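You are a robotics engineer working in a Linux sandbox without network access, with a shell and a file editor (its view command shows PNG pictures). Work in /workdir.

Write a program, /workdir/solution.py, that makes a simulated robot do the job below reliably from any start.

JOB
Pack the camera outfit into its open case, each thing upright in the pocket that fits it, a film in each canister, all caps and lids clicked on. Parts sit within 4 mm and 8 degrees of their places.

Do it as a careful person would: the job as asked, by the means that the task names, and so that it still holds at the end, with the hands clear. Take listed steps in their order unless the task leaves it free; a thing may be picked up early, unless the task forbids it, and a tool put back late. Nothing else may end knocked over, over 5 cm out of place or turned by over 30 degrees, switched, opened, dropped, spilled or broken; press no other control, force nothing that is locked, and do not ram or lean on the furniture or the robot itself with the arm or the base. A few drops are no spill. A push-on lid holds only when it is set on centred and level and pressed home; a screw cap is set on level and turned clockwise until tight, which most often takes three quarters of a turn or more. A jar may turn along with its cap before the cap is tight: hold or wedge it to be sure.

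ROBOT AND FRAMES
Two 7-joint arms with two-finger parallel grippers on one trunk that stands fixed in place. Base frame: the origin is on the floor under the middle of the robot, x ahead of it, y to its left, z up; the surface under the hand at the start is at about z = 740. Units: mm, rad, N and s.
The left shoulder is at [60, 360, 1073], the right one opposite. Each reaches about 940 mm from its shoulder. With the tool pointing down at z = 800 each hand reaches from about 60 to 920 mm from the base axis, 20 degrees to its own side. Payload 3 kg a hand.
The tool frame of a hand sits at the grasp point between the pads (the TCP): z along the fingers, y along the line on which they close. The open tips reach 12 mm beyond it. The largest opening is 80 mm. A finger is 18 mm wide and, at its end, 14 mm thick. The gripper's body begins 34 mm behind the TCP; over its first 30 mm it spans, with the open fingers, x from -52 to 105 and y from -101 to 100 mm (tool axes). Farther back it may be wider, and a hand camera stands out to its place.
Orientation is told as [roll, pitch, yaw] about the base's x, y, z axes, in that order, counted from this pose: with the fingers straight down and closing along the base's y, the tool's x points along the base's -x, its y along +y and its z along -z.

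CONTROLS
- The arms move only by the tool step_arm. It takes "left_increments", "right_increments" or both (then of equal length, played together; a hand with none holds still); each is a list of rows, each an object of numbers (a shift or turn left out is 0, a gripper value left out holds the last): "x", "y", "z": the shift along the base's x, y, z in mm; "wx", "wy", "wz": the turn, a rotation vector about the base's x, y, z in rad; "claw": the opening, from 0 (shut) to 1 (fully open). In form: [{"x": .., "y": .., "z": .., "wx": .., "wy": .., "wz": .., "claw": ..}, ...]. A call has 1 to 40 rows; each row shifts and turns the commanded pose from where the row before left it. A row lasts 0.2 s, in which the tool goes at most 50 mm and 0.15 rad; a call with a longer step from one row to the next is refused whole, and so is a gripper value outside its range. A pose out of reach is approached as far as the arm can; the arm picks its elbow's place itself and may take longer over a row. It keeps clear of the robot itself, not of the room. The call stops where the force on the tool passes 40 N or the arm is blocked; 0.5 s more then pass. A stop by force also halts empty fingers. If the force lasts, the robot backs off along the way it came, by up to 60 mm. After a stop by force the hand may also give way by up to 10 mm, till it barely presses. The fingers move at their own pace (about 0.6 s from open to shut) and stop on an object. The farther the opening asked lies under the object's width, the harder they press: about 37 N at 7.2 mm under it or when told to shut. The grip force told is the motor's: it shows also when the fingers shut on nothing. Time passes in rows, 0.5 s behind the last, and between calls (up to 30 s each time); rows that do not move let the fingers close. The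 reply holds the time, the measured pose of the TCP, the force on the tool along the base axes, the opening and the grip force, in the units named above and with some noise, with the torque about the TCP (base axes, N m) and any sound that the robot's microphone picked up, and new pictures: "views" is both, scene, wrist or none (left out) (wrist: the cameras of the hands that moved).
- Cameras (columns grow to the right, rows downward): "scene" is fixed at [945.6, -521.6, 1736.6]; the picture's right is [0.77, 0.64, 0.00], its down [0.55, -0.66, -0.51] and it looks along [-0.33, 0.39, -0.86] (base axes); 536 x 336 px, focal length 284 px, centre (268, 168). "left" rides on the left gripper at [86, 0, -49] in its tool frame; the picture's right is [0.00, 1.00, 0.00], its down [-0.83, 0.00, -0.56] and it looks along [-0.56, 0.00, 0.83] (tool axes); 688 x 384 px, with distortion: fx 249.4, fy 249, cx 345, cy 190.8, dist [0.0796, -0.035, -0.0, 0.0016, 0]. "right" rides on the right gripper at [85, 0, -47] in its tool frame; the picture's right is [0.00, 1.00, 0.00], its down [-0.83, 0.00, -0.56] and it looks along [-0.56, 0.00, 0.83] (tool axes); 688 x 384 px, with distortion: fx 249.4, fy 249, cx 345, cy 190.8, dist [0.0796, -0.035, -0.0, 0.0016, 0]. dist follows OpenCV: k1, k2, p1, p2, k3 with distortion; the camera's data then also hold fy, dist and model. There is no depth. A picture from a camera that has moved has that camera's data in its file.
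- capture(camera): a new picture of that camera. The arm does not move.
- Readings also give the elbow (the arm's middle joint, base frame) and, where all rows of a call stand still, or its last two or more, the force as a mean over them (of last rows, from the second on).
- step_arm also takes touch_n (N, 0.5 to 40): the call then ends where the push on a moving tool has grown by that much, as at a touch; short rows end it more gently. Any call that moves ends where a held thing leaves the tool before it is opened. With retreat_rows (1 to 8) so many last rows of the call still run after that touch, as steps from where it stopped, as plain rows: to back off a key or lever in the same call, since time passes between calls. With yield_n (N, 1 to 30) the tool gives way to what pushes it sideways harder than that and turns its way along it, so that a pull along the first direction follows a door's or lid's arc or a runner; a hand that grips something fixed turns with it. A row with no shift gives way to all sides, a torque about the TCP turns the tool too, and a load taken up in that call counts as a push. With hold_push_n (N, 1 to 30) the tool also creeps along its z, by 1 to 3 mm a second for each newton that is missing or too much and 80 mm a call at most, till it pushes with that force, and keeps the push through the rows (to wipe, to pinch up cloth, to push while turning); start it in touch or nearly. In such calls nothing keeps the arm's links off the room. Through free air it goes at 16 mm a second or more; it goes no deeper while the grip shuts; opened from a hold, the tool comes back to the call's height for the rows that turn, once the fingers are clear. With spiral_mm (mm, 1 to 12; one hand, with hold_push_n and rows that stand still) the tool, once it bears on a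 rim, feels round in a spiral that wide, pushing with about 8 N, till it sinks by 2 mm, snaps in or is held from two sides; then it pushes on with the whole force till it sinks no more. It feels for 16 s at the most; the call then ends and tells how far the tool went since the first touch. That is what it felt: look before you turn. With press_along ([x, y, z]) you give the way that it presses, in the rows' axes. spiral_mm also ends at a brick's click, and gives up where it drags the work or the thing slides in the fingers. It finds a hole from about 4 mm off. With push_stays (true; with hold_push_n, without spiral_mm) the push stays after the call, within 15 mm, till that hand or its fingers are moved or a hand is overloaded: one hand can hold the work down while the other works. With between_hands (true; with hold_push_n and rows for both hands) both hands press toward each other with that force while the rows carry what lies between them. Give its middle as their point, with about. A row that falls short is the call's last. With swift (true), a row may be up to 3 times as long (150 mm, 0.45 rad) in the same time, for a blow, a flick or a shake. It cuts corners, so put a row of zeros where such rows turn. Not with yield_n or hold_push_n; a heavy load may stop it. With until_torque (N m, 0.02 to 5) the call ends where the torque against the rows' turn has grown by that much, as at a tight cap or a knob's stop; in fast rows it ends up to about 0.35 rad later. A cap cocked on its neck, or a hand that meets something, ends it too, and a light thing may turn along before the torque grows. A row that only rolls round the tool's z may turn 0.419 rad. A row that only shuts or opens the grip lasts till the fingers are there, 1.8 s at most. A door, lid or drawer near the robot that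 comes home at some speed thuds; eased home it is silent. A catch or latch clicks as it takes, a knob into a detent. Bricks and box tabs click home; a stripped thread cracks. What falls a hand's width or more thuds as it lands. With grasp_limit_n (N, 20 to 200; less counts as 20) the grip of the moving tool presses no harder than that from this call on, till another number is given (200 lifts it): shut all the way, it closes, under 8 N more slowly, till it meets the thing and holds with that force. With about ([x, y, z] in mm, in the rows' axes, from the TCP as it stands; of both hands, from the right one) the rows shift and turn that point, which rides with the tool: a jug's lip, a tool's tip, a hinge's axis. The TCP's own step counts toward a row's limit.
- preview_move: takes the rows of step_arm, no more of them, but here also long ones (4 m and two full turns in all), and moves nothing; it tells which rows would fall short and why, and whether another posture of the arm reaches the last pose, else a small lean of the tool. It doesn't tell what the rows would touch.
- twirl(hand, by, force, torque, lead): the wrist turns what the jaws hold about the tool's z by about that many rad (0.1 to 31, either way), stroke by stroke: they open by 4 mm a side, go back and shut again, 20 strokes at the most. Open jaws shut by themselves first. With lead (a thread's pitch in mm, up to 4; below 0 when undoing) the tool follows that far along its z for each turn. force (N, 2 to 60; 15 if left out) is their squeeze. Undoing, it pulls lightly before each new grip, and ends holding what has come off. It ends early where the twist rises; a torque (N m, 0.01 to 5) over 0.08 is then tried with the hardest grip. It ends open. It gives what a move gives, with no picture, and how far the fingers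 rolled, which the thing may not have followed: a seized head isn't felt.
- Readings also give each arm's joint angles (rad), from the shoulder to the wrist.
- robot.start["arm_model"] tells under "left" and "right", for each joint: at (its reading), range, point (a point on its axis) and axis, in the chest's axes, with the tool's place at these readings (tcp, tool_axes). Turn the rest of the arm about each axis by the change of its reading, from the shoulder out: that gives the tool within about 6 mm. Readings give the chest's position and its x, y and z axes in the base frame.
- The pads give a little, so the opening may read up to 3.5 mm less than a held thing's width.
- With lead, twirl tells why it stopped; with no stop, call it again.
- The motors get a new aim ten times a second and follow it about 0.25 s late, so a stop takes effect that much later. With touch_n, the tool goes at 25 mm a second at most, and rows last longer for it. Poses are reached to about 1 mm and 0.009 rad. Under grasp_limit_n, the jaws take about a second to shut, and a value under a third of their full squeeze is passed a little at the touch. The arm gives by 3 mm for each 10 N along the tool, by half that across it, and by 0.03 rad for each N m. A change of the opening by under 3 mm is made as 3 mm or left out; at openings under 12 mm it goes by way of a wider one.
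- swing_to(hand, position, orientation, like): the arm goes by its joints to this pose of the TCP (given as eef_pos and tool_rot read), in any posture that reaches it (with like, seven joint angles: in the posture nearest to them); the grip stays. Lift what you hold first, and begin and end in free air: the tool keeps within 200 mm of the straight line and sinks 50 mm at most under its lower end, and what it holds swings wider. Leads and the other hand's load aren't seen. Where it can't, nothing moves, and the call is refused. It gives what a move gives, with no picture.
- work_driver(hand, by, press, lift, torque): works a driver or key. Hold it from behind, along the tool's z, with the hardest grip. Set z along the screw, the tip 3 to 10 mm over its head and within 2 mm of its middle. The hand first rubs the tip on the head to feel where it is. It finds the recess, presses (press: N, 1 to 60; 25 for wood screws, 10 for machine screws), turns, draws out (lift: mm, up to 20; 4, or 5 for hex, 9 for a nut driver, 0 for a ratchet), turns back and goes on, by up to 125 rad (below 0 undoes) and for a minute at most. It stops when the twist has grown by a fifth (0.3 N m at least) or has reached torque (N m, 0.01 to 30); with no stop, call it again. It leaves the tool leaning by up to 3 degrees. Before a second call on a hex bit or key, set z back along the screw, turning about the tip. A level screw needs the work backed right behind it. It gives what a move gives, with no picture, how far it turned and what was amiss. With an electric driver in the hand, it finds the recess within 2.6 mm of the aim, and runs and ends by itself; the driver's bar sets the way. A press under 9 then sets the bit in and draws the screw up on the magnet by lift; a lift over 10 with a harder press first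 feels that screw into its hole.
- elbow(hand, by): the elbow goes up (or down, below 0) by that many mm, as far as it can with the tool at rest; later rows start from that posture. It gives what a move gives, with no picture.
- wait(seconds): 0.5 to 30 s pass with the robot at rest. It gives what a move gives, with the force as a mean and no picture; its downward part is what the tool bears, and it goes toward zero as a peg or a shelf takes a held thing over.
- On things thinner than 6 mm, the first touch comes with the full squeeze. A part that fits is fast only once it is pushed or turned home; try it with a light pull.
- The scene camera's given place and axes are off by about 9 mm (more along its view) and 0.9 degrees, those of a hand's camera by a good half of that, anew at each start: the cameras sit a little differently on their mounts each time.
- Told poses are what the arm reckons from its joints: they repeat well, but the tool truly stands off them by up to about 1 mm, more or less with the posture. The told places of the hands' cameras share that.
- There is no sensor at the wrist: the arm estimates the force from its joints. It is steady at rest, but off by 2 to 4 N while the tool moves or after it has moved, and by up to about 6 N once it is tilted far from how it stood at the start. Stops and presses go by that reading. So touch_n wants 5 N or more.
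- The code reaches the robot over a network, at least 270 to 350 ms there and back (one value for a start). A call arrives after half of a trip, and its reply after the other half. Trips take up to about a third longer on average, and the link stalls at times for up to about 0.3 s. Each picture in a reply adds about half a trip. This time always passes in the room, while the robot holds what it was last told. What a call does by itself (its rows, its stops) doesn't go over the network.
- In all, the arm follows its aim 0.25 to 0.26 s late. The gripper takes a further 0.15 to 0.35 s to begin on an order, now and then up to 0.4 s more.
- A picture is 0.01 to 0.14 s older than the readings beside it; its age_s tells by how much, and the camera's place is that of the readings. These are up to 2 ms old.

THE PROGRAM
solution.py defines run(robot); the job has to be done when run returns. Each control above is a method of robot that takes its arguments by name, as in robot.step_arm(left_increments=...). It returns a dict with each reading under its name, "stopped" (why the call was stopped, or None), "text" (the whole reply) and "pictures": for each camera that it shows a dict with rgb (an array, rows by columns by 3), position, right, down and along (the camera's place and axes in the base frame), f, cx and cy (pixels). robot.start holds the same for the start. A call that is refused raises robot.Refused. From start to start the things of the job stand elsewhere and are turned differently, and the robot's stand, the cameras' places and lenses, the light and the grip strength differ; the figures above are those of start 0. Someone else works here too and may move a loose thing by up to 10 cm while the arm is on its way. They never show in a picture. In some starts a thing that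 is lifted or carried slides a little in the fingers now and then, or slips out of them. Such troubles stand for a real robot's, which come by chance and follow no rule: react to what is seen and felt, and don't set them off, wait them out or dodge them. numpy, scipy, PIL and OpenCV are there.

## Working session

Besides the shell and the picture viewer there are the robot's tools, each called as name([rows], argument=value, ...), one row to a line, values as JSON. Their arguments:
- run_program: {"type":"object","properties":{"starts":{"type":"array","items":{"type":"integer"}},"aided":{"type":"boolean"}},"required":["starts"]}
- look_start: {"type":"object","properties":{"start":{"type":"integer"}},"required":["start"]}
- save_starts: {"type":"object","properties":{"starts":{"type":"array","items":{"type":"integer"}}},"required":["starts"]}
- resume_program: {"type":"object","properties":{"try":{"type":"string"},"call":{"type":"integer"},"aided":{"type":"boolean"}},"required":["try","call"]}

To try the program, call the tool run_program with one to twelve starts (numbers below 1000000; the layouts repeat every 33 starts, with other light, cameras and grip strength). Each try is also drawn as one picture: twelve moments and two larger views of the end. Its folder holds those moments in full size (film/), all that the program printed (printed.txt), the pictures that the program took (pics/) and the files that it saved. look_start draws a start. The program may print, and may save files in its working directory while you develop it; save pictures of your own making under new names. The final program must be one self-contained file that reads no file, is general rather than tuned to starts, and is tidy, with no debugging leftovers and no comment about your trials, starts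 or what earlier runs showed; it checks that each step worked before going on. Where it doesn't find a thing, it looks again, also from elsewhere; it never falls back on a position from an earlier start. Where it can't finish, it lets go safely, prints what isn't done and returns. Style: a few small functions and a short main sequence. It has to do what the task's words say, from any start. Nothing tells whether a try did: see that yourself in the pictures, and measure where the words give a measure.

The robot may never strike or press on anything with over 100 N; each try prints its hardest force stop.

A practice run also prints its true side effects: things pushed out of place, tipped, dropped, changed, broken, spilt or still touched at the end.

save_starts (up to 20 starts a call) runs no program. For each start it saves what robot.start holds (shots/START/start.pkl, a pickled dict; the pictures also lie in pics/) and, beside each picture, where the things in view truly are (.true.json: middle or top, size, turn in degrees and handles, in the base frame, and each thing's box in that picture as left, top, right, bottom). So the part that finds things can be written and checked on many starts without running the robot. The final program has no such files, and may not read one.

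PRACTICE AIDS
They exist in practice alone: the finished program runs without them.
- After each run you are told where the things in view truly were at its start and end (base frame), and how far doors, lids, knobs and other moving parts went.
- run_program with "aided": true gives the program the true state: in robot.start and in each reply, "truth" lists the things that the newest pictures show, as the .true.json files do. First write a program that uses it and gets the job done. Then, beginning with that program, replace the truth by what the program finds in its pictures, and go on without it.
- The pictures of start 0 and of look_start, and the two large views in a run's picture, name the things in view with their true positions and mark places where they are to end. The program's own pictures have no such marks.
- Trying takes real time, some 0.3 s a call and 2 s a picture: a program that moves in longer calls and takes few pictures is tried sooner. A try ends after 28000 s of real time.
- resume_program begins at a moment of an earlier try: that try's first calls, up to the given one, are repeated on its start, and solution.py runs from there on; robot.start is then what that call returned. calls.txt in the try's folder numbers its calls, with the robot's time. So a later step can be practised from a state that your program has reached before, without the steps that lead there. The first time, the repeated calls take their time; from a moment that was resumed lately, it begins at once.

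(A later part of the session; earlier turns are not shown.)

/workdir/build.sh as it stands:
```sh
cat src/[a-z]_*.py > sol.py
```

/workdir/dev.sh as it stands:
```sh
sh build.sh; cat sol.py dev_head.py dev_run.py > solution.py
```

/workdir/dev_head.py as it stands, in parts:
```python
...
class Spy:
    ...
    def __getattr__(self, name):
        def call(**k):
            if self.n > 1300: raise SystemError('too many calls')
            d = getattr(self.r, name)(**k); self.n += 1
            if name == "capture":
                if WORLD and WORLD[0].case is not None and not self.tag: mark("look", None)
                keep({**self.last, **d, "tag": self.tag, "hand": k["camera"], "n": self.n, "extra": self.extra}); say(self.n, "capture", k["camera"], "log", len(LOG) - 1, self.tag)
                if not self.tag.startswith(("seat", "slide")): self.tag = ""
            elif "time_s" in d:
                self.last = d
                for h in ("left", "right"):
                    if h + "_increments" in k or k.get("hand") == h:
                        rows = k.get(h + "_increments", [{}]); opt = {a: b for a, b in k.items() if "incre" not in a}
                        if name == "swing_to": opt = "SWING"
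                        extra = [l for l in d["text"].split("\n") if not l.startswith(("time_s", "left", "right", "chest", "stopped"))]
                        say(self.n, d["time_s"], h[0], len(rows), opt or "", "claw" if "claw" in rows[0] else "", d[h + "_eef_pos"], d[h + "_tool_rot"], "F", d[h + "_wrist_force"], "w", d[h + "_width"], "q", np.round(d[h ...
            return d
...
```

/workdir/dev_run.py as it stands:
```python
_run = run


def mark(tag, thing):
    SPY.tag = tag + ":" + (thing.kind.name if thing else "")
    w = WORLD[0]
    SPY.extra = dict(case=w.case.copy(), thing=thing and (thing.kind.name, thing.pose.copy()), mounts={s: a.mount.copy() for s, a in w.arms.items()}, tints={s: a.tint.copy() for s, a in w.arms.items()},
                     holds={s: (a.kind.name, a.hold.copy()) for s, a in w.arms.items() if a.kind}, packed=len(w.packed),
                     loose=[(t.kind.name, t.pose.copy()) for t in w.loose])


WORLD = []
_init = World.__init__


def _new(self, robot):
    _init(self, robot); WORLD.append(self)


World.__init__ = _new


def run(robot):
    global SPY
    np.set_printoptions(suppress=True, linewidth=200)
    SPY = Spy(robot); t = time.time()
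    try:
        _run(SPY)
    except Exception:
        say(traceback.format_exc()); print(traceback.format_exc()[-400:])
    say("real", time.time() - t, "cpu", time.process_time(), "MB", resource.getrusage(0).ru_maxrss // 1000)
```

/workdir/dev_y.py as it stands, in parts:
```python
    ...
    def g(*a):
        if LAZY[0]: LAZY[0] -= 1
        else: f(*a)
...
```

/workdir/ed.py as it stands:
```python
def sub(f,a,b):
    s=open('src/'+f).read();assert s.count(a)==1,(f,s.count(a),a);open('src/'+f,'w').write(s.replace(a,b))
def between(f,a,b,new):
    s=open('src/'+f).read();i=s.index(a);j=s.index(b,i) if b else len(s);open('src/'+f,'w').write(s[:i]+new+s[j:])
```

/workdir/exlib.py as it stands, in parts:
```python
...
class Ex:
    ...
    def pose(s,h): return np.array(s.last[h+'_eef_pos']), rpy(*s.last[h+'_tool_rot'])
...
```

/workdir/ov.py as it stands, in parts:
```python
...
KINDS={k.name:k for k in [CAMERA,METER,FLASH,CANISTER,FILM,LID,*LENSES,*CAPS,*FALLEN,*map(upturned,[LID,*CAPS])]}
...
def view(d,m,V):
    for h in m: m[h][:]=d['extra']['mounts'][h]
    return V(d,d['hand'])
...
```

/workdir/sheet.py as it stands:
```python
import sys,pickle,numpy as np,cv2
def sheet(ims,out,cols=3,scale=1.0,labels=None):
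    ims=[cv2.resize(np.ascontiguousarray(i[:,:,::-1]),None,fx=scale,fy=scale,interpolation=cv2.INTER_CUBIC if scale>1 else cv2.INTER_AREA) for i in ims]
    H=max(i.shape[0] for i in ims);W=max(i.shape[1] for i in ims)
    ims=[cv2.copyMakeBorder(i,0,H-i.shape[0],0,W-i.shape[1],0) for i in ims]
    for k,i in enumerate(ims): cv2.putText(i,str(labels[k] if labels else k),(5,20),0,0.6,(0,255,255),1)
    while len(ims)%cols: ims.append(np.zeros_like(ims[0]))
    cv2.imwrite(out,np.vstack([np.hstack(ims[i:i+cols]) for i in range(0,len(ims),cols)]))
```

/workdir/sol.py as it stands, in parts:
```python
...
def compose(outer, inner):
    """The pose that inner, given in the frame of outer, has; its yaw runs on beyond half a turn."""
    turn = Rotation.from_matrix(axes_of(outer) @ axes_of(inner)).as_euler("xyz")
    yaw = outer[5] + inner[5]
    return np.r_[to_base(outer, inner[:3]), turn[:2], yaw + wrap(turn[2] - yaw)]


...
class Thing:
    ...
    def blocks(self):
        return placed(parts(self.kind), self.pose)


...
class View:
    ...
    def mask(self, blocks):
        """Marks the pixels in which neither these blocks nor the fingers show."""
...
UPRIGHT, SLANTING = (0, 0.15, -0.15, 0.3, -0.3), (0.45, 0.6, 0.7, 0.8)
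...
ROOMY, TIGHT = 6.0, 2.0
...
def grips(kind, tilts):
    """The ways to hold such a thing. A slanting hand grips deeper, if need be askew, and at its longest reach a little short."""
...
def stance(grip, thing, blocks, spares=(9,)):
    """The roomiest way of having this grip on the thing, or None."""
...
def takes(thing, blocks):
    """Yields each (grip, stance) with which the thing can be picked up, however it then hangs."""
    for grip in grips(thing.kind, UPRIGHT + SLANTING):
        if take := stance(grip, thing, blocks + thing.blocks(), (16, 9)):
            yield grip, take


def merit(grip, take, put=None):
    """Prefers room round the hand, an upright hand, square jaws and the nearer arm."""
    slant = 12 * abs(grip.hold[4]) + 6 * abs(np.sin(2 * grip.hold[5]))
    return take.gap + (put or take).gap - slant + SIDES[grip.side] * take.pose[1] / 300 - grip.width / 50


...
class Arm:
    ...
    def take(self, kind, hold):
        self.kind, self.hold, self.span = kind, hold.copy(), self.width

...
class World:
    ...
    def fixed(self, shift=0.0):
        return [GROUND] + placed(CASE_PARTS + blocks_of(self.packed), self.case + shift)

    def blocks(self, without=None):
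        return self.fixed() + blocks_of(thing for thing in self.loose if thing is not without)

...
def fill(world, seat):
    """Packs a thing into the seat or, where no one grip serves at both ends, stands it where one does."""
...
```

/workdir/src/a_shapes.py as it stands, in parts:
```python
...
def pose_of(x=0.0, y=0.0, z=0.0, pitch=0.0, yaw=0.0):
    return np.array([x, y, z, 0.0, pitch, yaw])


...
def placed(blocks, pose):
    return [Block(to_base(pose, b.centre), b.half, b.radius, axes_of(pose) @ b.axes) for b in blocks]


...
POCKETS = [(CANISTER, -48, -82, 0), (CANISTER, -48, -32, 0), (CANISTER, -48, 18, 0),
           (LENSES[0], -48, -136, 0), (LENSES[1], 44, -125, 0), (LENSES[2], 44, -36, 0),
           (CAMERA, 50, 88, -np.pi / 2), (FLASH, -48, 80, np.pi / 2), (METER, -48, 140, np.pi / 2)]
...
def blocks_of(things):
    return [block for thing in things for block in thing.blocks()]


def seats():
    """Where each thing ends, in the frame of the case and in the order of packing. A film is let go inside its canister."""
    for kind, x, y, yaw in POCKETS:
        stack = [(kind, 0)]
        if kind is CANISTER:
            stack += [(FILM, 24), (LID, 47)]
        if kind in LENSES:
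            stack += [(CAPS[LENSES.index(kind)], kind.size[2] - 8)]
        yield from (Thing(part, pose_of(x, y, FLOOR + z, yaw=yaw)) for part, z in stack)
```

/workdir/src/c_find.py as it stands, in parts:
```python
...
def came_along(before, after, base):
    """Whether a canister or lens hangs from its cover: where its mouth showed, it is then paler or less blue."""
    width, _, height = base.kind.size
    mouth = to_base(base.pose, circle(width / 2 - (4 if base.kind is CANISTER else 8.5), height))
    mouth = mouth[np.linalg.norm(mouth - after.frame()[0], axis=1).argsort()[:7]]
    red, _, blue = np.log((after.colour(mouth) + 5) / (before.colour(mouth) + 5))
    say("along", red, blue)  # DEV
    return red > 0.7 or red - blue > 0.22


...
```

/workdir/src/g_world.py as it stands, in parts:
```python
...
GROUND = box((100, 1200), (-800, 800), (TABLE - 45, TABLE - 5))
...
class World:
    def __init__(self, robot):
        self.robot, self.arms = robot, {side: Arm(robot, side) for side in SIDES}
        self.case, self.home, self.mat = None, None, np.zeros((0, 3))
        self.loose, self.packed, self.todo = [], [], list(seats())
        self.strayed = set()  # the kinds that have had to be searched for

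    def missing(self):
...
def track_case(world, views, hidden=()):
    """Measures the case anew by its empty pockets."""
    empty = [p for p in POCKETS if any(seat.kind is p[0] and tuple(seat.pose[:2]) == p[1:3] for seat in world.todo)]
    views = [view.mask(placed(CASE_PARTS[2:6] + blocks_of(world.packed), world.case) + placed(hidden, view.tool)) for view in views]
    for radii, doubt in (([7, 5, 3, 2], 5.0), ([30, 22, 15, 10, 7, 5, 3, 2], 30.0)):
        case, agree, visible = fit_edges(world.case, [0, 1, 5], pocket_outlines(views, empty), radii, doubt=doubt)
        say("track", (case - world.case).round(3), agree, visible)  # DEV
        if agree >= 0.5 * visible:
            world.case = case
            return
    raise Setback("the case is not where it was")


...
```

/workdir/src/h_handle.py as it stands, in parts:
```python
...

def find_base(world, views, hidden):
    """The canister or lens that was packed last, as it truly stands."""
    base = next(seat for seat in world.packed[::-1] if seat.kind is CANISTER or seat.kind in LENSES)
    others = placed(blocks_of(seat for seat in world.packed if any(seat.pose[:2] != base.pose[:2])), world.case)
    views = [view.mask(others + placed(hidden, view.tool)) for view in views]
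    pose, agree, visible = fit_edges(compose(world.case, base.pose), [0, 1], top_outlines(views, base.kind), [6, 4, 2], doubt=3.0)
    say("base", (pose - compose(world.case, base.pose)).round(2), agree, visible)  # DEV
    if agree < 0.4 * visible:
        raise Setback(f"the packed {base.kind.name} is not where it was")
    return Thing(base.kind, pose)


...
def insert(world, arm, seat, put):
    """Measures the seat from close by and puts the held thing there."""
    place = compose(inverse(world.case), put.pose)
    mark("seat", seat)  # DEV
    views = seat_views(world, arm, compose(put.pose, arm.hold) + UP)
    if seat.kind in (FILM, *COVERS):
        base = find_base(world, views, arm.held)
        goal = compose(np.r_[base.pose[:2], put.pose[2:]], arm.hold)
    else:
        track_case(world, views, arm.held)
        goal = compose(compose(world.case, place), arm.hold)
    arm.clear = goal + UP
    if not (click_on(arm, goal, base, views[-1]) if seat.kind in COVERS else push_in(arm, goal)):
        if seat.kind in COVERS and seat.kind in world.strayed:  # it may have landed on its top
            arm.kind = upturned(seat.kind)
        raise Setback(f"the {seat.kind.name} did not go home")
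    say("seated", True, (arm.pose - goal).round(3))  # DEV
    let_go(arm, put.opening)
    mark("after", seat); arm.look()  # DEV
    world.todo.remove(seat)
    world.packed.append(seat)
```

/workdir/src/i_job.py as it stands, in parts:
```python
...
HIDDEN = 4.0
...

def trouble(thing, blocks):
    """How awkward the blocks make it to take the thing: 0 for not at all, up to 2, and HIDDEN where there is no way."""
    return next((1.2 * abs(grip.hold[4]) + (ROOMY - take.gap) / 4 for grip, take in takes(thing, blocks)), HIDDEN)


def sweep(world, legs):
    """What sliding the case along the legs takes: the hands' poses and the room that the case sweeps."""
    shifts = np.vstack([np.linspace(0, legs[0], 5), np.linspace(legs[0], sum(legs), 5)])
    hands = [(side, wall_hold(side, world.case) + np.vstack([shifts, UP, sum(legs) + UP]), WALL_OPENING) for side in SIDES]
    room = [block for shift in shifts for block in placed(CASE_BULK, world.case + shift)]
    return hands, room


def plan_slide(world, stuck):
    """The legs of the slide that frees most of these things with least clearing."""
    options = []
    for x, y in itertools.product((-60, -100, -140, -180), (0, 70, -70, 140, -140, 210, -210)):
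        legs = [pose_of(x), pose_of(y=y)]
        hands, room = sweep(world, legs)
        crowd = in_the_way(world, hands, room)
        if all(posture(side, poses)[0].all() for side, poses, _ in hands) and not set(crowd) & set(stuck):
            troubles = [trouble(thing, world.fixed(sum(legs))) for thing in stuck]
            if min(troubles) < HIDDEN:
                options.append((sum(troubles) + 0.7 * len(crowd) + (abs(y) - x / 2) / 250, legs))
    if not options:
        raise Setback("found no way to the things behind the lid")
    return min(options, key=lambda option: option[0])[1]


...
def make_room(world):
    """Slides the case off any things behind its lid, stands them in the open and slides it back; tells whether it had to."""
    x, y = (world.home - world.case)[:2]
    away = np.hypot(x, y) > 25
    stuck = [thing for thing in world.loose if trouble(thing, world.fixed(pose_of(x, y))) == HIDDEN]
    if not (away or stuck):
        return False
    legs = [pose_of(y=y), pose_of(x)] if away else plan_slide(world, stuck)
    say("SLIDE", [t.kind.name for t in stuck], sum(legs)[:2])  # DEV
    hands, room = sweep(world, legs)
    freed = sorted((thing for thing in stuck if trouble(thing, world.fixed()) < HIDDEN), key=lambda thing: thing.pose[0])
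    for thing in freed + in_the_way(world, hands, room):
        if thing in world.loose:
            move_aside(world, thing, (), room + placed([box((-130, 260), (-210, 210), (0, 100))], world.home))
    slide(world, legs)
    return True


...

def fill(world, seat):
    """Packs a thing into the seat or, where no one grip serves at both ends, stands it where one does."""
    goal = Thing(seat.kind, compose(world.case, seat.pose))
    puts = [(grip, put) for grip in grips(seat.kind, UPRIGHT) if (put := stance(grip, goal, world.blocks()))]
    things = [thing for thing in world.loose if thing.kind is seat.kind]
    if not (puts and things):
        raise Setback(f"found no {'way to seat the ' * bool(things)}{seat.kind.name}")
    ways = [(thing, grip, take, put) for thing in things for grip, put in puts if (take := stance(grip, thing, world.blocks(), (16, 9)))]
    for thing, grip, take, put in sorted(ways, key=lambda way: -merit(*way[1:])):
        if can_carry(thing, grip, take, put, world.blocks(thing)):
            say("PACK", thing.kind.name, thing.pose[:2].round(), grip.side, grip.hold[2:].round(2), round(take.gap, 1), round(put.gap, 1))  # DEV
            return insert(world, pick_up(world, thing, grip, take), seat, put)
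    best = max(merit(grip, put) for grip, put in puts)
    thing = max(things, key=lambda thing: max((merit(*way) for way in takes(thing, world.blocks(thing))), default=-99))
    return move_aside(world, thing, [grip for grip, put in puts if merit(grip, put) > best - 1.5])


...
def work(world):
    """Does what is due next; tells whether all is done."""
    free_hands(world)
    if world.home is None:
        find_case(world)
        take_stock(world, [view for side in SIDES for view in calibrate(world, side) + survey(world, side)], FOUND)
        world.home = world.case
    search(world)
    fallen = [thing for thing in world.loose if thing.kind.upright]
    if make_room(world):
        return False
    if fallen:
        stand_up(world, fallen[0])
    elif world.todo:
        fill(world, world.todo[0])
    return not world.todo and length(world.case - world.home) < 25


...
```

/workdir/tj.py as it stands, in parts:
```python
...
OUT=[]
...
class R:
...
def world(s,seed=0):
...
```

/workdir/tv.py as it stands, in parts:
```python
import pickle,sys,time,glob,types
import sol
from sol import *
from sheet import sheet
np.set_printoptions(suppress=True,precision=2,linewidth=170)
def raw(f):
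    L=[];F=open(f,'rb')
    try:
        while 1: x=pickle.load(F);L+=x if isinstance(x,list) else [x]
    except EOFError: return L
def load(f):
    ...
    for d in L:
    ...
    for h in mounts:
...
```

```bash
cd /workdir && cat > tj2.py <<'EOF'
# the planner on a logged state
import sys
from tj import *
from tv import raw
from ov import KINDS
def logged(run,i=-1):
    L=raw('runs/%s/log.pkl'%run);e=L[i]['extra']
    w=World(R());w.case=w.home=e['case'];w.loose=[Thing(KINDS[n],p) for n,p in e['loose']]
    k=e['packed']+L[i]['tag'].startswith('after');w.packed,w.todo=w.todo[:k],w.todo[k:]
    w.mat=np.array([(x,y,740.) for x in range(230,1060,24) for y in range(-520,521,24)])
    return w
if __name__=='__main__':
    w=logged(sys.argv[1]);print(w.case,[(t.kind.name,t.pose[:2].round()) for t in w.loose])
    t=[t for t in w.loose if t.kind is w.todo[0].kind][0]
    for name,b in(('fixed',w.fixed()),('all',w.blocks(t))):
        print(name,[(g.side,g.hold[2:5].round(2).tolist(),round(k.gap,1)) for g,k in takes(t,b)])
    try: fill(w,w.todo[0])
    except Setback as e: print(e)
    print(OUT)
    goal=Thing(t.kind,compose(w.case,w.todo[0].pose))
    puts=[(grip, put) for grip in grips(t.kind, UPRIGHT) if (put := stance(grip, goal, w.blocks()))]
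    print([(g.side,g.hold[2:5].round(2).tolist(),round(merit(g,p),1)) for g,p in puts])
EOF
python3 tj2.py 025_start164
```

```text
[754.2  -12.61 740.67   0.     0.     0.01] [('large lens cap', array([ 637., -319.])), ('flash unit', array([520., 391.])), ('long lens', array([931., 256.])), ('light meter', array([463., 231.])), ('camera', array([637., 492.]))]
fixed []
all []
found no way to move the long lens
[]
[('right', [68.0, 0.0, 0.0], np.float64(11.0)), ('right', [76.0, 0.0, 0.0], np.float64(11.0)), ('right', [69.21, 0.0, 0.15], np.float64(9.2)), ('right', [77.21, 0.0, 0.15], np.float64(9.2)), ('right', [69.21, 0.0, -0.15], np.float64(9.2)), ('right', [77.21, 0.0, -0.15], np.float64(9.2)), ('left', [70.12, 0.0, 0.3], np.float64(7.1)), ('right', [70.12, 0.0, 0.3], np.float64(7.4)), ('left', [78.12, 0.0, 0.3], np.float64(7.1)), ('right', [78.12, 0.0, 0.3], np.float64(7.4)), ('left', [70.12, 0.0, -0.3], np.float64(7.1)), ('right', [70.12, 0.0, -0.3], np.float64(7.4)), ('left', [78.12, 0.0, -0.3], np.float64(7.1)), ('right', [78.12, 0.0, -0.3], np.float64(7.4))]
```

```bash
cd /workdir && cat > /tmp/e4.py <<'EOF'
import sys; sys.path.insert(0,'/workdir')
from ed import *
sub('c_find.py','red > 0.7 or red - blue > 0.22','red > 0.9 or red - blue > 0.38')
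between('i_job.py','def trouble(','def sweep(','''def trouble(thing, blocks):
    """How awkward the blocks make it to take the thing: 0 for not at all, up to 2, and HIDDEN where there is no way."""
    return next((1.2 * abs(grip.hold[4]) + (ROOMY - take.gap) / 4 for grip, take in takes(thing, blocks)), HIDDEN)


def trouble_after(world, thing, shift):
    """As trouble, once the case has been slid by that much, give or take a little."""
    return max(trouble(thing, world.fixed(shift + pose_of(4, y))) for y in (-5, 5))


''')
sub('i_job.py','[trouble(thing, world.fixed(sum(legs))) for thing in stuck]','[trouble_after(world, thing, sum(legs)) for thing in stuck]')
sub('i_job.py','''    stuck = [thing for thing in world.loose if trouble(thing, world.fixed(pose_of(x, y))) == HIDDEN]
''','''    stuck = [thing for thing in world.loose if trouble(thing, [GROUND]) < HIDDEN
             and (trouble_after(world, thing, pose_of(x, y)) if away else trouble(thing, world.fixed())) == HIDDEN]
''')
sub('i_job.py','''def fill(world, seat):''','''def next_seat(world):
    """The seat that is due. One whose thing is missing, or that has been tried too often, waits for the others."""
    at_hand = {thing.kind for thing in world.loose}
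    due = [seat for seat in world.todo if seat is in_pocket(world.todo, seat.pose)[0]]
    seat = min(due, key=lambda seat: (seat.kind not in at_hand, world.tries[seat] // 7))
    world.tries[seat] += 1
    return seat


def fill(world, seat):''')
sub('i_job.py','fill(world, world.todo[0])','fill(world, next_seat(world))')
sub('g_world.py','''        self.strayed = set()  # the kinds that have had to be searched for
''','''        self.strayed, self.tries = set(), Counter()  # the kinds that had to be searched for; the tries at each seat
''')
sub('g_world.py','''    empty = [p for p in POCKETS if any(seat.kind is p[0] and tuple(seat.pose[:2]) == p[1:3] for seat in world.todo)]
''','''    empty = [pocket for pocket in POCKETS if not in_pocket(world.packed, pocket[1:])]
''')
sub('a_shapes.py','''def seats():''','''def in_pocket(things, place):
    return [thing for thing in things if np.array_equal(thing.pose[:2], place[:2])]


def seats():''')
between('h_handle.py','def find_base(','    views = [view.mask(others','''def find_base(world, seat, views, hidden):
    """The canister or lens under the seat, as it truly stands."""
    stack = in_pocket(world.packed, seat.pose)
    base, others = stack[0], placed(blocks_of(thing for thing in world.packed if thing not in stack), world.case)
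''')
sub('h_handle.py','find_base(world, views, arm.held)','find_base(world, seat, views, arm.held)')
EOF
python3 /tmp/e4.py; sh build.sh; cat > /tmp/q2.py <<'EOF'
import sys; sys.path.insert(0,'/workdir')
from tj import *
for cy in (-115,135):
  w=World(R());w.case=pose_of(656,cy,740);S=list(w.todo)
  out=[]
  for i,s in enumerate(S):
    st=in_pocket(S,s.pose);w.packed=[t for t in S if t not in st[st.index(s):]]
    goal=Thing(s.kind,compose(w.case,s.pose))
    out.append('%s:%d'%(s.kind.name,sum(stance(g,goal,w.blocks()) is not None for g in grips(s.kind,UPRIGHT))))
  print(cy,out)
EOF
python3 /tmp/q2.py; nproc; (for p in "0 1 2 3 4 5 6 7" "8 9 10 11 12 13 14 15" "16 17 18 19 20 21 22 23" "24 25 26 27 28 29 30 31 32"; do OMP_NUM_THREADS=1 python3 tj.py q $p & done; wait) 2>&1 | sed 's/\[.camera .*\] \([0-9]\) left/\1 left/' | cut -c1-200 | sort -n
```

```text
-115 ['canister:10', 'film:10', 'canister lid:10', 'canister:10', 'film:10', 'canister lid:10', 'canister:5', 'film:10', 'canister lid:10', 'short lens:8', 'small lens cap:9', 'medium lens:5', 'medium lens cap:5', 'long lens:18', 'large lens cap:9', 'camera:3', 'flash unit:40', 'light meter:30']
135 ['canister:10', 'film:10', 'canister lid:10', 'canister:10', 'film:10', 'canister lid:10', 'canister:6', 'film:10', 'canister lid:10', 'short lens:10', 'small lens cap:10', 'medium lens:10', 'medium lens cap:10', 'long lens:20', 'large lens cap:10', 'camera:4', 'flash unit:36', 'light meter:19']
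2
Still running in the background as job /tmp/bash_jobs.1000/55a343b29088 (pid 4707).
```

```bash
cat /tmp/bash_jobs.1000/55a343b29088/stdout | tail -33
```

```text
0 156s aside 3 ["['light meter', 'canister'] [-60.   0.]", "['light meter', 'canister'] [60.  0.]"] 0 left 0 
1 92s aside 2 [] 0 left 0 
2 144s aside 5 ["['medium lens cap'] [-60.  70.]", "['medium lens cap'] [ 60. -70.]"] 0 left 0 
3 200s aside 7 ["['light meter', 'long lens'] [-100. -140.]", "['light meter', 'long lens', 'canister'] [100. 140.]"] 0 left 0 
4 141s aside 1 [] 0 left 0 
5 177s aside 7 ["['flash unit'] [ -60. -210.]", "['flash unit'] [ 60. 210.]"] 0 left 0 
6 116s aside 5 ["['film', 'film'] [-60. 140.]", "['film', 'film'] [  60. -140.]"] 1 left 0 
7 82s aside 7 ["['long lens', 'film'] [-60. 140.]", "['long lens', 'film'] [  60. -140.]", "['long lens'] [-180. -140.]", "['long lens'] [180. 140.]"] 0 left 0 
8 86s aside 0 [] 0 left 0 
9 146s aside 5 ["['short lens', 'canister'] [-60. -70.]", "['short lens', 'canister'] [60. 70.]", "['canister'] [-100.   70.]", "['canister'] [100. -70.]"] 1 left 0 
10 140s aside 5 ["['canister', 'film'] [-60. 140.]", "['flash unit', 'canister', 'film'] [  60. -140.]"] 0 left 0 
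11 185s aside 6 ["['light meter', 'long lens'] [-180.  -70.]", "['light meter', 'long lens', 'film'] [180.  70.]"] 0 left 0 
12 137s aside 3 ["['long lens'] [-60. -70.]", "['long lens'] [60. 70.]"] 0 left 0 
13 245s aside 4 ["['long lens', 'film'] [-140.  140.]", "['long lens', 'film'] [ 140. -140.]"] 1 left 0 
14 130s aside 6 ["['flash unit', 'large lens cap'] [-60.  70.]", "['flash unit', 'large lens cap'] [ 60. -70.]", "['flash unit'] [-60. -70.]", "['flash unit'] [60. 70.]"] 0 left 0 
15 80s aside 10 ["['light meter', 'canister', 'film', 'film'] [-60. 210.]", "['light meter', 'canister', 'film', 'film'] [  60. -210.]", "['light meter'] [-100. -210.]", "['light meter'] [100. 210.]"]
16 250s aside 9 ["['camera', 'canister', 'film'] [-60.  70.]", "['camera', 'canister', 'film'] [ 60. -70.]", "['camera'] [-180.  -70.]", "['camera'] [180.  70.]"] 1 left 0 
17 198s aside 5 ["['short lens'] [-180. -140.]", "['short lens'] [180. 140.]"] 1 left 0 
18 83s aside 0 [] 0 left 0 
19 123s aside 2 ["['long lens'] [-60. -70.]", "['long lens'] [60. 70.]"] 0 left 0 
20 141s aside 6 ["['canister', 'small lens cap'] [-60. 210.]", "['canister', 'small lens cap'] [  60. -210.]"] 2 left 0 
21 218s aside 7 ["['light meter', 'small lens cap'] [-60.  70.]", "['light meter', 'small lens cap'] [ 60. -70.]", "['light meter'] [-60. -70.]", "['light meter'] [60. 70.]"] 0 left 0 
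22 80s aside 7 ["['medium lens', 'canister'] [-180.   70.]", "['medium lens', 'canister'] [180. -70.]"] 1 left 0 
23 43s aside 4 ["['canister'] [-100.   70.]", "['canister'] [100. -70.]"] 1 left 0 
24 111s aside 4 ["['film'] [-60. 140.]", "['film'] [  60. -140.]"] 1 left 0 
25 130s aside 5 ["['film'] [-100.   70.]", "['film'] [100. -70.]"] 0 left 0 
26 173s aside 3 ["['flash unit'] [-180.    0.]", "['flash unit'] [180.   0.]"] 0 left 0 
27 154s aside 6 ["['large lens cap', 'canister lid'] [-180.  140.]", "['large lens cap', 'canister lid'] [ 180. -140.]"] 0 left 0 
28 139s aside 7 ["['canister', 'film'] [-60. 210.]", "['canister', 'film'] [  60. -210.]"] 0 left 0 
29 146s aside 5 ["['film', 'canister'] [-60. 140.]", "['film', 'canister'] [  60. -140.]"] 1 left 0 
30 128s aside 4 ["['long lens'] [ -60. -140.]", "['long lens'] [ 60. 140.]"] 0 left 0 
31 100s aside 7 ["['light meter', 'film'] [-180.  140.]", "['light meter', 'film'] [ 180. -140.]"] 1 left 0 
32 46s aside 4 ["['long lens'] [-180.  -70.]", "['long lens'] [180.  70.]"] 1 left 0 
```

```bash
cd /workdir && sed -i 's/self.n > 1300/self.n > 2200/' dev_head.py dev_run.py && sed -i 's/"chest", "stopped"))/"chest", "stopped", "stops so far"))/' dev_head.py dev_run.py && sh dev.sh
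```

```text
(no output)
```

run_program(starts=[158,164,165,166,167,168,170,172,174,176], aided=true)

```text
start 158: the program ran to its end; ended at 1137 s after 611 calls; force stops 0; side effects: none; picture: runs/026_start158/film.png
truly, at the start (base frame, mm): film camera middle [641.0, 346.0, 783.0], turned -175.0 degrees; light meter middle [589.0, 538.0, 776.0], turned -89.0 degrees; flash unit middle [886.0, 276.0, 781.0], turned 73.0 degrees; short lens middle [609.0, 419.0, 762.0], turned 78.0 degrees; medium lens middle [526.0, 323.0, 770.0], turned 86.0 degrees; long lens middle [404.0, 79.0, 784.0], turned -165.0 degrees; film canister middle [836.0, -165.0, 766.0], turned 138.0 degrees; film roll middle [422.0, -307.0, 763.0], turned 102.0 degrees; film canister middle [859.0, -253.0, 766.0], turned 161.0 degrees; film roll middle [571.0, -222.0, 763.0], turned 166.0 degrees; film canister middle [694.0, -210.0, 766.0], turned -121.0 degrees; film roll middle [758.0, -208.0, 763.0], turned -79.0 degrees; small lens cap middle [868.0, -329.0, 746.0], turned -155.0 degrees; medium lens cap middle [455.0, -176.0, 746.0], turned -75.0 degrees; large lens cap middle [586.0, -435.0, 746.0], turned 33.0 degrees; canister lid middle [463.0, -58.0, 745.0], turned 59.0 degrees
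truly, at the end (base frame, mm): film camera middle [701.0, 175.0, 795.0], turned -90.0 degrees; light meter middle [608.0, 225.0, 788.0], turned -90.0 degrees; flash unit middle [608.0, 166.0, 793.0], turned -90.0 degrees; short lens middle [607.0, -50.0, 774.0], turned 65.0 degrees; medium lens middle [699.0, -39.0, 782.0], turned 74.0 degrees; long lens middle [700.0, 50.0, 796.0], turned -142.0 degrees; film canister middle [609.0, 103.0, 778.0], turned 144.0 degrees; film canister middle [609.0, 55.0, 778.0], turned 114.0 degrees; film canister middle [608.0, 3.0, 778.0], turned -109.0 degrees; small lens cap middle [607.0, -50.0, 794.0], turned 136.0 degrees; medium lens cap middle [699.0, -39.0, 810.0], turned -74.0 degrees; large lens cap middle [700.0, 50.0, 838.0], turned 57.0 degrees; canister lid middle [609.0, 55.0, 804.0], turned 82.0 degrees; canister lid middle [609.0, 103.0, 804.0], turned 148.0 degrees; canister lid middle [608.0, 3.0, 804.0], turned 126.0 degrees
all packed

start 164: the program ran to its end; ended at 1283 s after 672 calls; force stops 0; side effects: none; picture: runs/026_start164/film.png
truly, at the start (base frame, mm): film camera middle [671.0, 252.0, 783.0], turned -89.0 degrees; light meter middle [463.0, 231.0, 776.0], turned -12.0 degrees; flash unit middle [520.0, 390.0, 781.0], turned 99.0 degrees; short lens middle [780.0, 237.0, 762.0], turned 144.0 degrees; medium lens middle [669.0, 407.0, 770.0], turned -44.0 degrees; long lens middle [931.0, 255.0, 784.0], turned -111.0 degrees; film canister middle [836.0, -245.0, 766.0], turned -106.0 degrees; film roll middle [644.0, -402.0, 763.0], turned -50.0 degrees; film canister middle [468.0, -314.0, 766.0], turned -141.0 degrees; film roll middle [812.0, -348.0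, 763.0], turned 163.0 degrees; film canister middle [870.0, -447.0, 766.0], turned -131.0 degrees; film roll middle [744.0, -379.0, 763.0], turned -30.0 degrees; small lens cap middle [680.0, -478.0, 746.0], turned -87.0 degrees; medium lens cap middle [530.0, -240.0, 746.0], turned 176.0 degrees; large lens cap middle [637.0, -320.0, 746.0], turned 41.0 degrees; canister lid middle [729.0, -246.0, 745.0], turned -91.0 degrees
truly, at the end (base frame, mm): film camera middle [801.0, 77.0, 795.0], turned -90.0 degrees; light meter middle [709.0, 128.0, 788.0], turned -88.0 degrees; flash unit middle [708.0, 68.0, 793.0], turned 90.0 degrees; short lens middle [709.0, -146.0, 774.0], turned 108.0 degrees; medium lens middle [800.0, -136.0, 782.0], turned 167.0 degrees; long lens middle [801.0, -48.0, 796.0], turned 11.0 degrees; film canister middle [709.0, -43.0, 778.0], turned -80.0 degrees; film canister middle [709.0, -93.0, 778.0], turned -129.0 degrees; film canister middle [709.0, 7.0, 778.0], turned 176.0 degrees; small lens cap middle [709.0, -146.0, 794.0], turned -44.0 degrees; medium lens cap middle [800.0, -136.0, 810.0], turned 164.0 degrees; large lens cap middle [801.0, -48.0, 838.0], turned 53.0 degrees; canister lid middle [709.0, -43.0, 804.0], turned -102.0 degrees; canister lid middle [709.0, 7.0, 804.0], turned 117.0 degrees; canister lid middle [709.0, -93.0, 804.0], turned -122.0 degrees
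setback: the short lens slipped
setback: the long lens slipped
all packed

start 165: the program ran to its end; ended at 1054 s after 564 calls; force stops 2, the hardest at 44 N; side effects: none; picture: runs/026_start165/film.png
truly, at the start (base frame, mm): film camera middle [574.0, 295.0, 783.0], turned 81.0 degrees; light meter middle [832.0, 178.0, 776.0], turned 89.0 degrees; flash unit middle [707.0, 277.0, 781.0], turned 169.0 degrees; short lens middle [428.0, 434.0, 762.0], turned 89.0 degrees; medium lens middle [679.0, 447.0, 770.0], turned -86.0 degrees; long lens middle [352.0, 264.0, 784.0], turned -75.0 degrees; film canister middle [949.0, -346.0, 766.0], turned 102.0 degrees; film roll middle [733.0, -278.0, 763.0], turned -74.0 degrees; film canister middle [843.0, -228.0, 766.0], turned 138.0 degrees; film roll middle [656.0, -502.0, 763.0], turned -86.0 degrees; film canister middle [679.0, -417.0, 766.0], turned -1.0 degrees; film roll middle [583.0, -321.0, 763.0], turned 85.0 degrees; small lens cap middle [760.0, -509.0, 746.0], turned 171.0 degrees; medium lens cap middle [592.0, -256.0, 746.0], turned -144.0 degrees; large lens cap middle [455.0, -496.0, 746.0], turned -157.0 degrees; canister lid middle [448.0, -359.0, 745.0], turned 87.0 degrees
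truly, at the end (base frame, mm): film camera middle [698.0, 74.0, 795.0], turned -89.0 degrees; light meter middle [606.0, 126.0, 788.0], turned 90.0 degrees; flash unit middle [607.0, 65.0, 793.0], turned -90.0 degrees; short lens middle [609.0, -151.0, 774.0], turned 75.0 degrees; medium lens middle [699.0, -139.0, 782.0], turned -132.0 degrees; long lens middle [699.0, -49.0, 796.0], turned -121.0 degrees; film canister middle [606.0, -48.0, 778.0], turned -175.0 degrees; film canister middle [609.0, -97.0, 778.0], turned 36.0 degrees; small lens cap middle [609.0, -151.0, 794.0], turned -137.0 degrees; medium lens cap middle [699.0, -139.0, 810.0], turned -167.0 degrees; large lens cap middle [699.0, -49.0, 838.0], turned -123.0 degrees; canister lid middle [606.0, -48.0, 804.0], turned 106.0 degrees; canister lid middle [609.0, -97.0, 804.0], turned -47.0 degrees; canister lid middle [606.0, 4.0, 804.0], turned 41.0 degrees
truly, parts that move: camera case lid turns from 0 (shut) to 100 (open) degrees: 100 at the start, 100 to 100 on the way, 100 at the end
all packed

start 166: the program ran to its end; ended at 893 s after 495 calls; force stops 0; side effects: none; picture: runs/026_start166/film.png
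truly, at the start (base frame, mm): film camera middle [635.0, 498.0, 783.0], turned 129.0 degrees; light meter middle [756.0, 599.0, 776.0], turned -151.0 degrees; flash unit middle [848.0, 404.0, 781.0], turned -25.0 degrees; short lens middle [704.0, 376.0, 762.0], turned -83.0 degrees; medium lens middle [438.0, 209.0, 770.0], turned -173.0 degrees; long lens middle [934.0, 460.0, 784.0], turned -140.0 degrees; film canister middle [530.0, -259.0, 766.0], turned 153.0 degrees; film roll middle [805.0, -262.0, 763.0], turned -141.0 degrees; film canister middle [694.0, -342.0, 766.0], turned -174.0 degrees; film roll middle [834.0, -198.0, 763.0], turned -169.0 degrees; film canister middle [753.0, -391.0, 766.0], turned 146.0 degrees; film roll middle [541.0, -67.0, 763.0], turned -165.0 degrees; small lens cap middle [587.0, -174.0, 746.0], turned 68.0 degrees; medium lens cap middle [444.0, -349.0, 746.0], turned -78.0 degrees; large lens cap middle [443.0, -258.0, 746.0], turned -119.0 degrees; canister lid middle [895.0, -141.0, 745.0], turned -86.0 degrees
truly, at the end (base frame, mm): film camera middle [752.0, 224.0, 795.0], turned -90.0 degrees; light meter middle [659.0, 275.0, 788.0], turned 90.0 degrees; flash unit middle [660.0, 215.0, 793.0], turned 90.0 degrees; short lens middle [659.0, -2.0, 774.0], turned -118.0 degrees; medium lens middle [750.0, 11.0, 782.0], turned -174.0 degrees; long lens middle [752.0, 99.0, 796.0], turned -117.0 degrees; film canister middle [659.0, 52.0, 778.0], turned -180.0 degrees; small lens cap middle [659.0, -2.0, 794.0], turned 79.0 degrees; medium lens cap middle [750.0, 11.0, 810.0], turned -78.0 degrees; large lens cap middle [752.0, 99.0, 838.0], turned -73.0 degrees; canister lid middle [659.0, 153.0, 804.0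], turned -176.0 degrees; canister lid middle [658.0, 102.0, 804.0], turned -124.0 degrees; canister lid middle [659.0, 52.0, 804.0], turned -154.0 degrees
all packed

start 167: the program ran to its end; ended at 1120 s after 597 calls; force stops 0; side effects: none; picture: runs/026_start167/film.png
truly, at the start (base frame, mm): film camera middle [613.0, 488.0, 783.0], turned -164.0 degrees; light meter middle [863.0, 574.0, 776.0], turned 43.0 degrees; flash unit middle [910.0, 374.0, 781.0], turned -78.0 degrees; short lens middle [408.0, 178.0, 762.0], turned -115.0 degrees; medium lens middle [531.0, 395.0, 770.0], turned -158.0 degrees; long lens middle [721.0, 357.0, 784.0], turned -2.0 degrees; film canister middle [703.0, -232.0, 766.0], turned 18.0 degrees; film roll middle [903.0, -202.0, 763.0], turned -84.0 degrees; film canister middle [721.0, -322.0, 766.0], turned 32.0 degrees; film roll middle [828.0, -251.0, 763.0], turned 64.0 degrees; film canister middle [585.0, -146.0, 766.0], turned -157.0 degrees; film roll middle [619.0, -339.0, 763.0], turned 130.0 degrees; small lens cap middle [859.0, -328.0, 746.0], turned -60.0 degrees; medium lens cap middle [897.0, -102.0, 746.0], turned -111.0 degrees; large lens cap middle [595.0, -456.0, 746.0], turned -65.0 degrees; canister lid middle [436.0, -223.0, 745.0], turned -61.0 degrees
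truly, at the end (base frame, mm): film camera middle [700.0, 176.0, 795.0], turned -90.0 degrees; light meter middle [607.0, 227.0, 788.0], turned 90.0 degrees; flash unit middle [608.0, 166.0, 793.0], turned -90.0 degrees; short lens middle [606.0, -50.0, 774.0], turned -115.0 degrees; medium lens middle [698.0, -39.0, 782.0], turned -158.0 degrees; long lens middle [700.0, 50.0, 796.0], turned -13.0 degrees; small lens cap middle [606.0, -50.0, 794.0], turned -106.0 degrees; medium lens cap middle [698.0, -39.0, 810.0], turned 158.0 degrees; large lens cap middle [700.0, 50.0, 838.0], turned -41.0 degrees; canister lid middle [607.0, 56.0, 804.0], turned -33.0 degrees; canister lid middle [608.0, 106.0, 804.0], turned 18.0 degrees; canister lid middle [608.0, 4.0, 804.0], turned -42.0 degrees
setback: the medium lens is not where it was
all packed

start 168: the program ran to its end; ended at 1588 s after 780 calls; force stops 0; side effects: none; picture: runs/026_start168/film.png
truly, at the start (base frame, mm): film camera middle [731.0, 349.0, 783.0], turned 50.0 degrees; light meter middle [857.0, 97.0, 776.0], turned 120.0 degrees; flash unit middle [862.0, 356.0, 781.0], turned 103.0 degrees; short lens middle [436.0, -100.0, 762.0], turned -134.0 degrees; medium lens middle [617.0, 238.0, 770.0], turned -70.0 degrees; long lens middle [871.0, 215.0, 784.0], turned -119.0 degrees; film canister middle [460.0, -226.0, 766.0], turned 83.0 degrees; film roll middle [670.0, -370.0, 763.0], turned -11.0 degrees; film canister middle [829.0, -226.0, 766.0], turned -106.0 degrees; film roll middle [534.0, -273.0, 763.0], turned -150.0 degrees; film canister middle [855.0, -284.0, 766.0], turned 110.0 degrees; film roll middle [789.0, -417.0, 763.0], turned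 -130.0 degrees; small lens cap middle [720.0, -432.0, 746.0], turned 154.0 degrees; medium lens cap middle [711.0, -284.0, 746.0], turned -136.0 degrees; large lens cap middle [386.0, -276.0, 746.0], turned -170.0 degrees; canister lid middle [535.0, -351.0, 745.0], turned -45.0 degrees
truly, at the end (base frame, mm): film camera middle [699.0, 71.0, 795.0], turned -90.0 degrees; light meter middle [606.0, 123.0, 788.0], turned 91.0 degrees; flash unit middle [606.0, 63.0, 793.0], turned 90.0 degrees; short lens middle [607.0, -152.0, 774.0], turned -133.0 degrees; medium lens middle [698.0, -142.0, 782.0], turned -104.0 degrees; long lens middle [699.0, -53.0, 796.0], turned -20.0 degrees; film canister middle [606.0, -49.0, 778.0], turned 93.0 degrees; film canister middle [607.0, -99.0, 778.0], turned -7.0 degrees; small lens cap middle [607.0, -152.0, 794.0], turned -170.0 degrees; medium lens cap middle [698.0, -142.0, 810.0], turned -148.0 degrees; large lens cap middle [699.0, -53.0, 838.0], turned -173.0 degrees; canister lid middle [606.0, -49.0, 804.0], turned -22.0 degrees; canister lid middle [607.0, 0.0, 804.0], turned 14.0 degrees; canister lid middle [607.0, -99.0, 804.0], turned -43.0 degrees
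setback: the canister slipped
setback: the canister slipped
setback: the camera did not go home
all packed

start 170: the program ran to its end; ended at 1321 s after 695 calls; force stops 0; side effects: none; picture: runs/026_start170/film.png
truly, at the start (base frame, mm): film camera middle [717.0, 470.0, 783.0], turned 20.0 degrees; light meter middle [708.0, 355.0, 776.0], turned 86.0 degrees; flash unit middle [896.0, 210.0, 781.0], turned -60.0 degrees; short lens middle [479.0, 166.0, 762.0], turned 94.0 degrees; medium lens middle [477.0, 319.0, 770.0], turned -164.0 degrees; long lens middle [472.0, 424.0, 784.0], turned 80.0 degrees; film canister middle [852.0, -420.0, 766.0], turned 110.0 degrees; film roll middle [420.0, 100.0, 763.0], turned -50.0 degrees; film canister middle [863.0, -162.0, 766.0], turned -48.0 degrees; film roll middle [604.0, -143.0, 763.0], turned 167.0 degrees; film canister middle [644.0, -264.0, 766.0], turned 111.0 degrees; film roll middle [721.0, -263.0, 763.0], turned 102.0 degrees; small lens cap middle [471.0, -51.0, 746.0], turned -114.0 degrees; medium lens cap middle [745.0, -185.0, 746.0], turned -78.0 degrees; large lens cap middle [524.0, -211.0, 746.0], turned 5.0 degrees; canister lid middle [452.0, -288.0, 745.0], turned -94.0 degrees
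truly, at the end (base frame, mm): film camera middle [699.0, 173.0, 795.0], turned -90.0 degrees; light meter middle [608.0, 224.0, 788.0], turned 90.0 degrees; flash unit middle [608.0, 164.0, 793.0], turned -90.0 degrees; short lens middle [608.0, -51.0, 774.0], turned 93.0 degrees; medium lens middle [699.0, -42.0, 782.0], turned -169.0 degrees; long lens middle [699.0, 48.0, 796.0], turned 56.0 degrees; film canister middle [608.0, 2.0, 778.0], turned 159.0 degrees; small lens cap middle [608.0, -51.0, 794.0], turned -108.0 degrees; medium lens cap middle [699.0, -42.0, 810.0], turned -87.0 degrees; large lens cap middle [699.0, 48.0, 838.0], turned 5.0 degrees; canister lid middle [606.0, 102.0, 804.0], turned -56.0 degrees; canister lid middle [608.0, 2.0, 804.0], turned -140.0 degrees; canister lid middle [606.0, 52.0, 804.0], turned -124.0 degrees
all packed

start 172: the program ran to its end; ended at 1376 s after 675 calls; force stops 0; side effects: none; picture: runs/026_start172/film.png
truly, at the start (base frame, mm): film camera middle [670.0, 494.0, 783.0], turned 89.0 degrees; light meter middle [802.0, 334.0, 776.0], turned -169.0 degrees; flash unit middle [782.0, 540.0, 781.0], turned -158.0 degrees; short lens middle [719.0, 311.0, 762.0], turned -85.0 degrees; medium lens middle [441.0, 461.0, 770.0], turned 120.0 degrees; long lens middle [916.0, 211.0, 784.0], turned 26.0 degrees; film canister middle [431.0, 62.0, 766.0], turned -1.0 degrees; film roll middle [913.0, -306.0, 763.0], turned -71.0 degrees; film canister middle [595.0, -421.0, 766.0], turned -105.0 degrees; film roll middle [877.0, -48.0, 763.0], turned 93.0 degrees; film canister middle [540.0, -186.0, 766.0], turned -104.0 degrees; film roll middle [753.0, -320.0, 763.0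], turned 90.0 degrees; small lens cap middle [503.0, -263.0, 746.0], turned -90.0 degrees; medium lens cap middle [532.0, -343.0, 746.0], turned -163.0 degrees; large lens cap middle [629.0, -332.0, 746.0], turned 119.0 degrees; canister lid middle [852.0, -318.0, 745.0], turned -104.0 degrees
truly, at the end (base frame, mm): film camera middle [698.0, 175.0, 795.0], turned -89.0 degrees; light meter middle [605.0, 227.0, 788.0], turned -90.0 degrees; flash unit middle [606.0, 166.0, 793.0], turned -90.0 degrees; short lens middle [608.0, -49.0, 774.0], turned -103.0 degrees; medium lens middle [700.0, -37.0, 782.0], turned 89.0 degrees; long lens middle [698.0, 50.0, 796.0], turned 118.0 degrees; film canister middle [607.0, 56.0, 778.0], turned 17.0 degrees; film canister middle [606.0, 5.0, 778.0], turned -73.0 degrees; film canister middle [607.0, 104.0, 778.0], turned -76.0 degrees; small lens cap middle [608.0, -49.0, 794.0], turned -74.0 degrees; medium lens cap middle [700.0, -37.0, 810.0], turned -159.0 degrees; large lens cap middle [698.0, 50.0, 838.0], turned 130.0 degrees; canister lid middle [606.0, 5.0, 804.0], turned -81.0 degrees; canister lid middle [607.0, 104.0, 804.0], turned -129.0 degrees; canister lid middle [607.0, 56.0, 804.0], turned 125.0 degrees
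all packed

start 174: the program ran to its end; ended at 1380 s after 684 calls; force stops 0; side effects: none; picture: runs/026_start174/film.png
truly, at the start (base frame, mm): film camera middle [616.0, 346.0, 783.0], turned -170.0 degrees; light meter middle [595.0, 565.0, 776.0], turned -66.0 degrees; flash unit middle [844.0, 473.0, 781.0], turned 132.0 degrees; short lens middle [899.0, 338.0, 762.0], turned 89.0 degrees; medium lens middle [807.0, 321.0, 770.0], turned -163.0 degrees; long lens middle [709.0, 567.0, 784.0], turned 104.0 degrees; film canister middle [805.0, -144.0, 766.0], turned -110.0 degrees; film roll middle [659.0, -132.0, 763.0], turned 120.0 degrees; film canister middle [875.0, -120.0, 766.0], turned -141.0 degrees; film roll middle [704.0, -221.0, 763.0], turned 26.0 degrees; film canister middle [785.0, -316.0, 766.0], turned 161.0 degrees; film roll middle [761.0, -400.0, 763.0], turned 128.0 degrees; small lens cap middle [528.0, -363.0, 746.0], turned -15.0 degrees; medium lens cap middle [588.0, -261.0, 746.0], turned -141.0 degrees; large lens cap middle [393.0, -367.0, 746.0], turned 97.0 degrees; canister lid middle [450.0, 25.0, 745.0], turned 135.0 degrees
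truly, at the end (base frame, mm): film camera middle [698.0, 172.0, 795.0], turned -90.0 degrees; light meter middle [606.0, 224.0, 788.0], turned -89.0 degrees; flash unit middle [607.0, 163.0, 793.0], turned 90.0 degrees; short lens middle [608.0, -53.0, 774.0], turned -130.0 degrees; medium lens middle [699.0, -42.0, 782.0], turned -159.0 degrees; long lens middle [699.0, 48.0, 796.0], turned 70.0 degrees; film canister middle [607.0, 1.0, 778.0], turned -175.0 degrees; small lens cap middle [608.0, -53.0, 794.0], turned 23.0 degrees; medium lens cap middle [699.0, -42.0, 810.0], turned -140.0 degrees; large lens cap middle [699.0, 48.0, 838.0], turned 5.0 degrees; canister lid middle [606.0, 51.0, 804.0], turned 110.0 degrees; canister lid middle [607.0, 101.0, 804.0], turned 79.0 degrees; canister lid middle [607.0, 1.0, 804.0], turned -67.0 degrees
setback: the film is not where it was
setback: the camera slipped
all packed

start 176: the program ran to its end; ended at 1290 s after 673 calls; force stops 0; side effects: none; picture: runs/026_start176/film.png
truly, at the start (base frame, mm): film camera middle [695.0, 431.0, 783.0], turned -124.0 degrees; light meter middle [931.0, 376.0, 776.0], turned -120.0 degrees; flash unit middle [548.0, 627.0, 781.0], turned 40.0 degrees; short lens middle [387.0, 194.0, 762.0], turned 157.0 degrees; medium lens middle [439.0, 401.0, 770.0], turned -42.0 degrees; long lens middle [875.0, 304.0, 784.0], turned 173.0 degrees; film canister middle [394.0, -213.0, 766.0], turned 77.0 degrees; film roll middle [557.0, -110.0, 763.0], turned 7.0 degrees; film canister middle [787.0, -220.0, 766.0], turned 50.0 degrees; film roll middle [794.0, -81.0, 763.0], turned 93.0 degrees; film canister middle [873.0, -134.0, 766.0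], turned 35.0 degrees; film roll middle [793.0, -297.0, 763.0], turned 87.0 degrees; small lens cap middle [677.0, -426.0, 746.0], turned 40.0 degrees; medium lens cap middle [591.0, -192.0, 746.0], turned 61.0 degrees; large lens cap middle [682.0, -174.0, 746.0], turned 164.0 degrees; canister lid middle [467.0, -24.0, 745.0], turned -171.0 degrees
truly, at the end (base frame, mm): film camera middle [703.0, 224.0, 795.0], turned -90.0 degrees; light meter middle [609.0, 276.0, 788.0], turned -90.0 degrees; flash unit middle [610.0, 216.0, 793.0], turned 90.0 degrees; short lens middle [608.0, -1.0, 774.0], turned 163.0 degrees; medium lens middle [701.0, 11.0, 782.0], turned -65.0 degrees; long lens middle [702.0, 99.0, 796.0], turned -38.0 degrees; small lens cap middle [608.0, -1.0, 794.0], turned 80.0 degrees; medium lens cap middle [701.0, 11.0, 810.0], turned 49.0 degrees; large lens cap middle [702.0, 99.0, 838.0], turned 164.0 degrees; canister lid middle [610.0, 104.0, 804.0], turned -160.0 degrees; canister lid middle [609.0, 153.0, 804.0], turned -61.0 degrees; canister lid middle [610.0, 54.0, 804.0], turned -90.0 degrees
setback: the canister lid did not go home
setback: the flash unit slipped
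all packed
```

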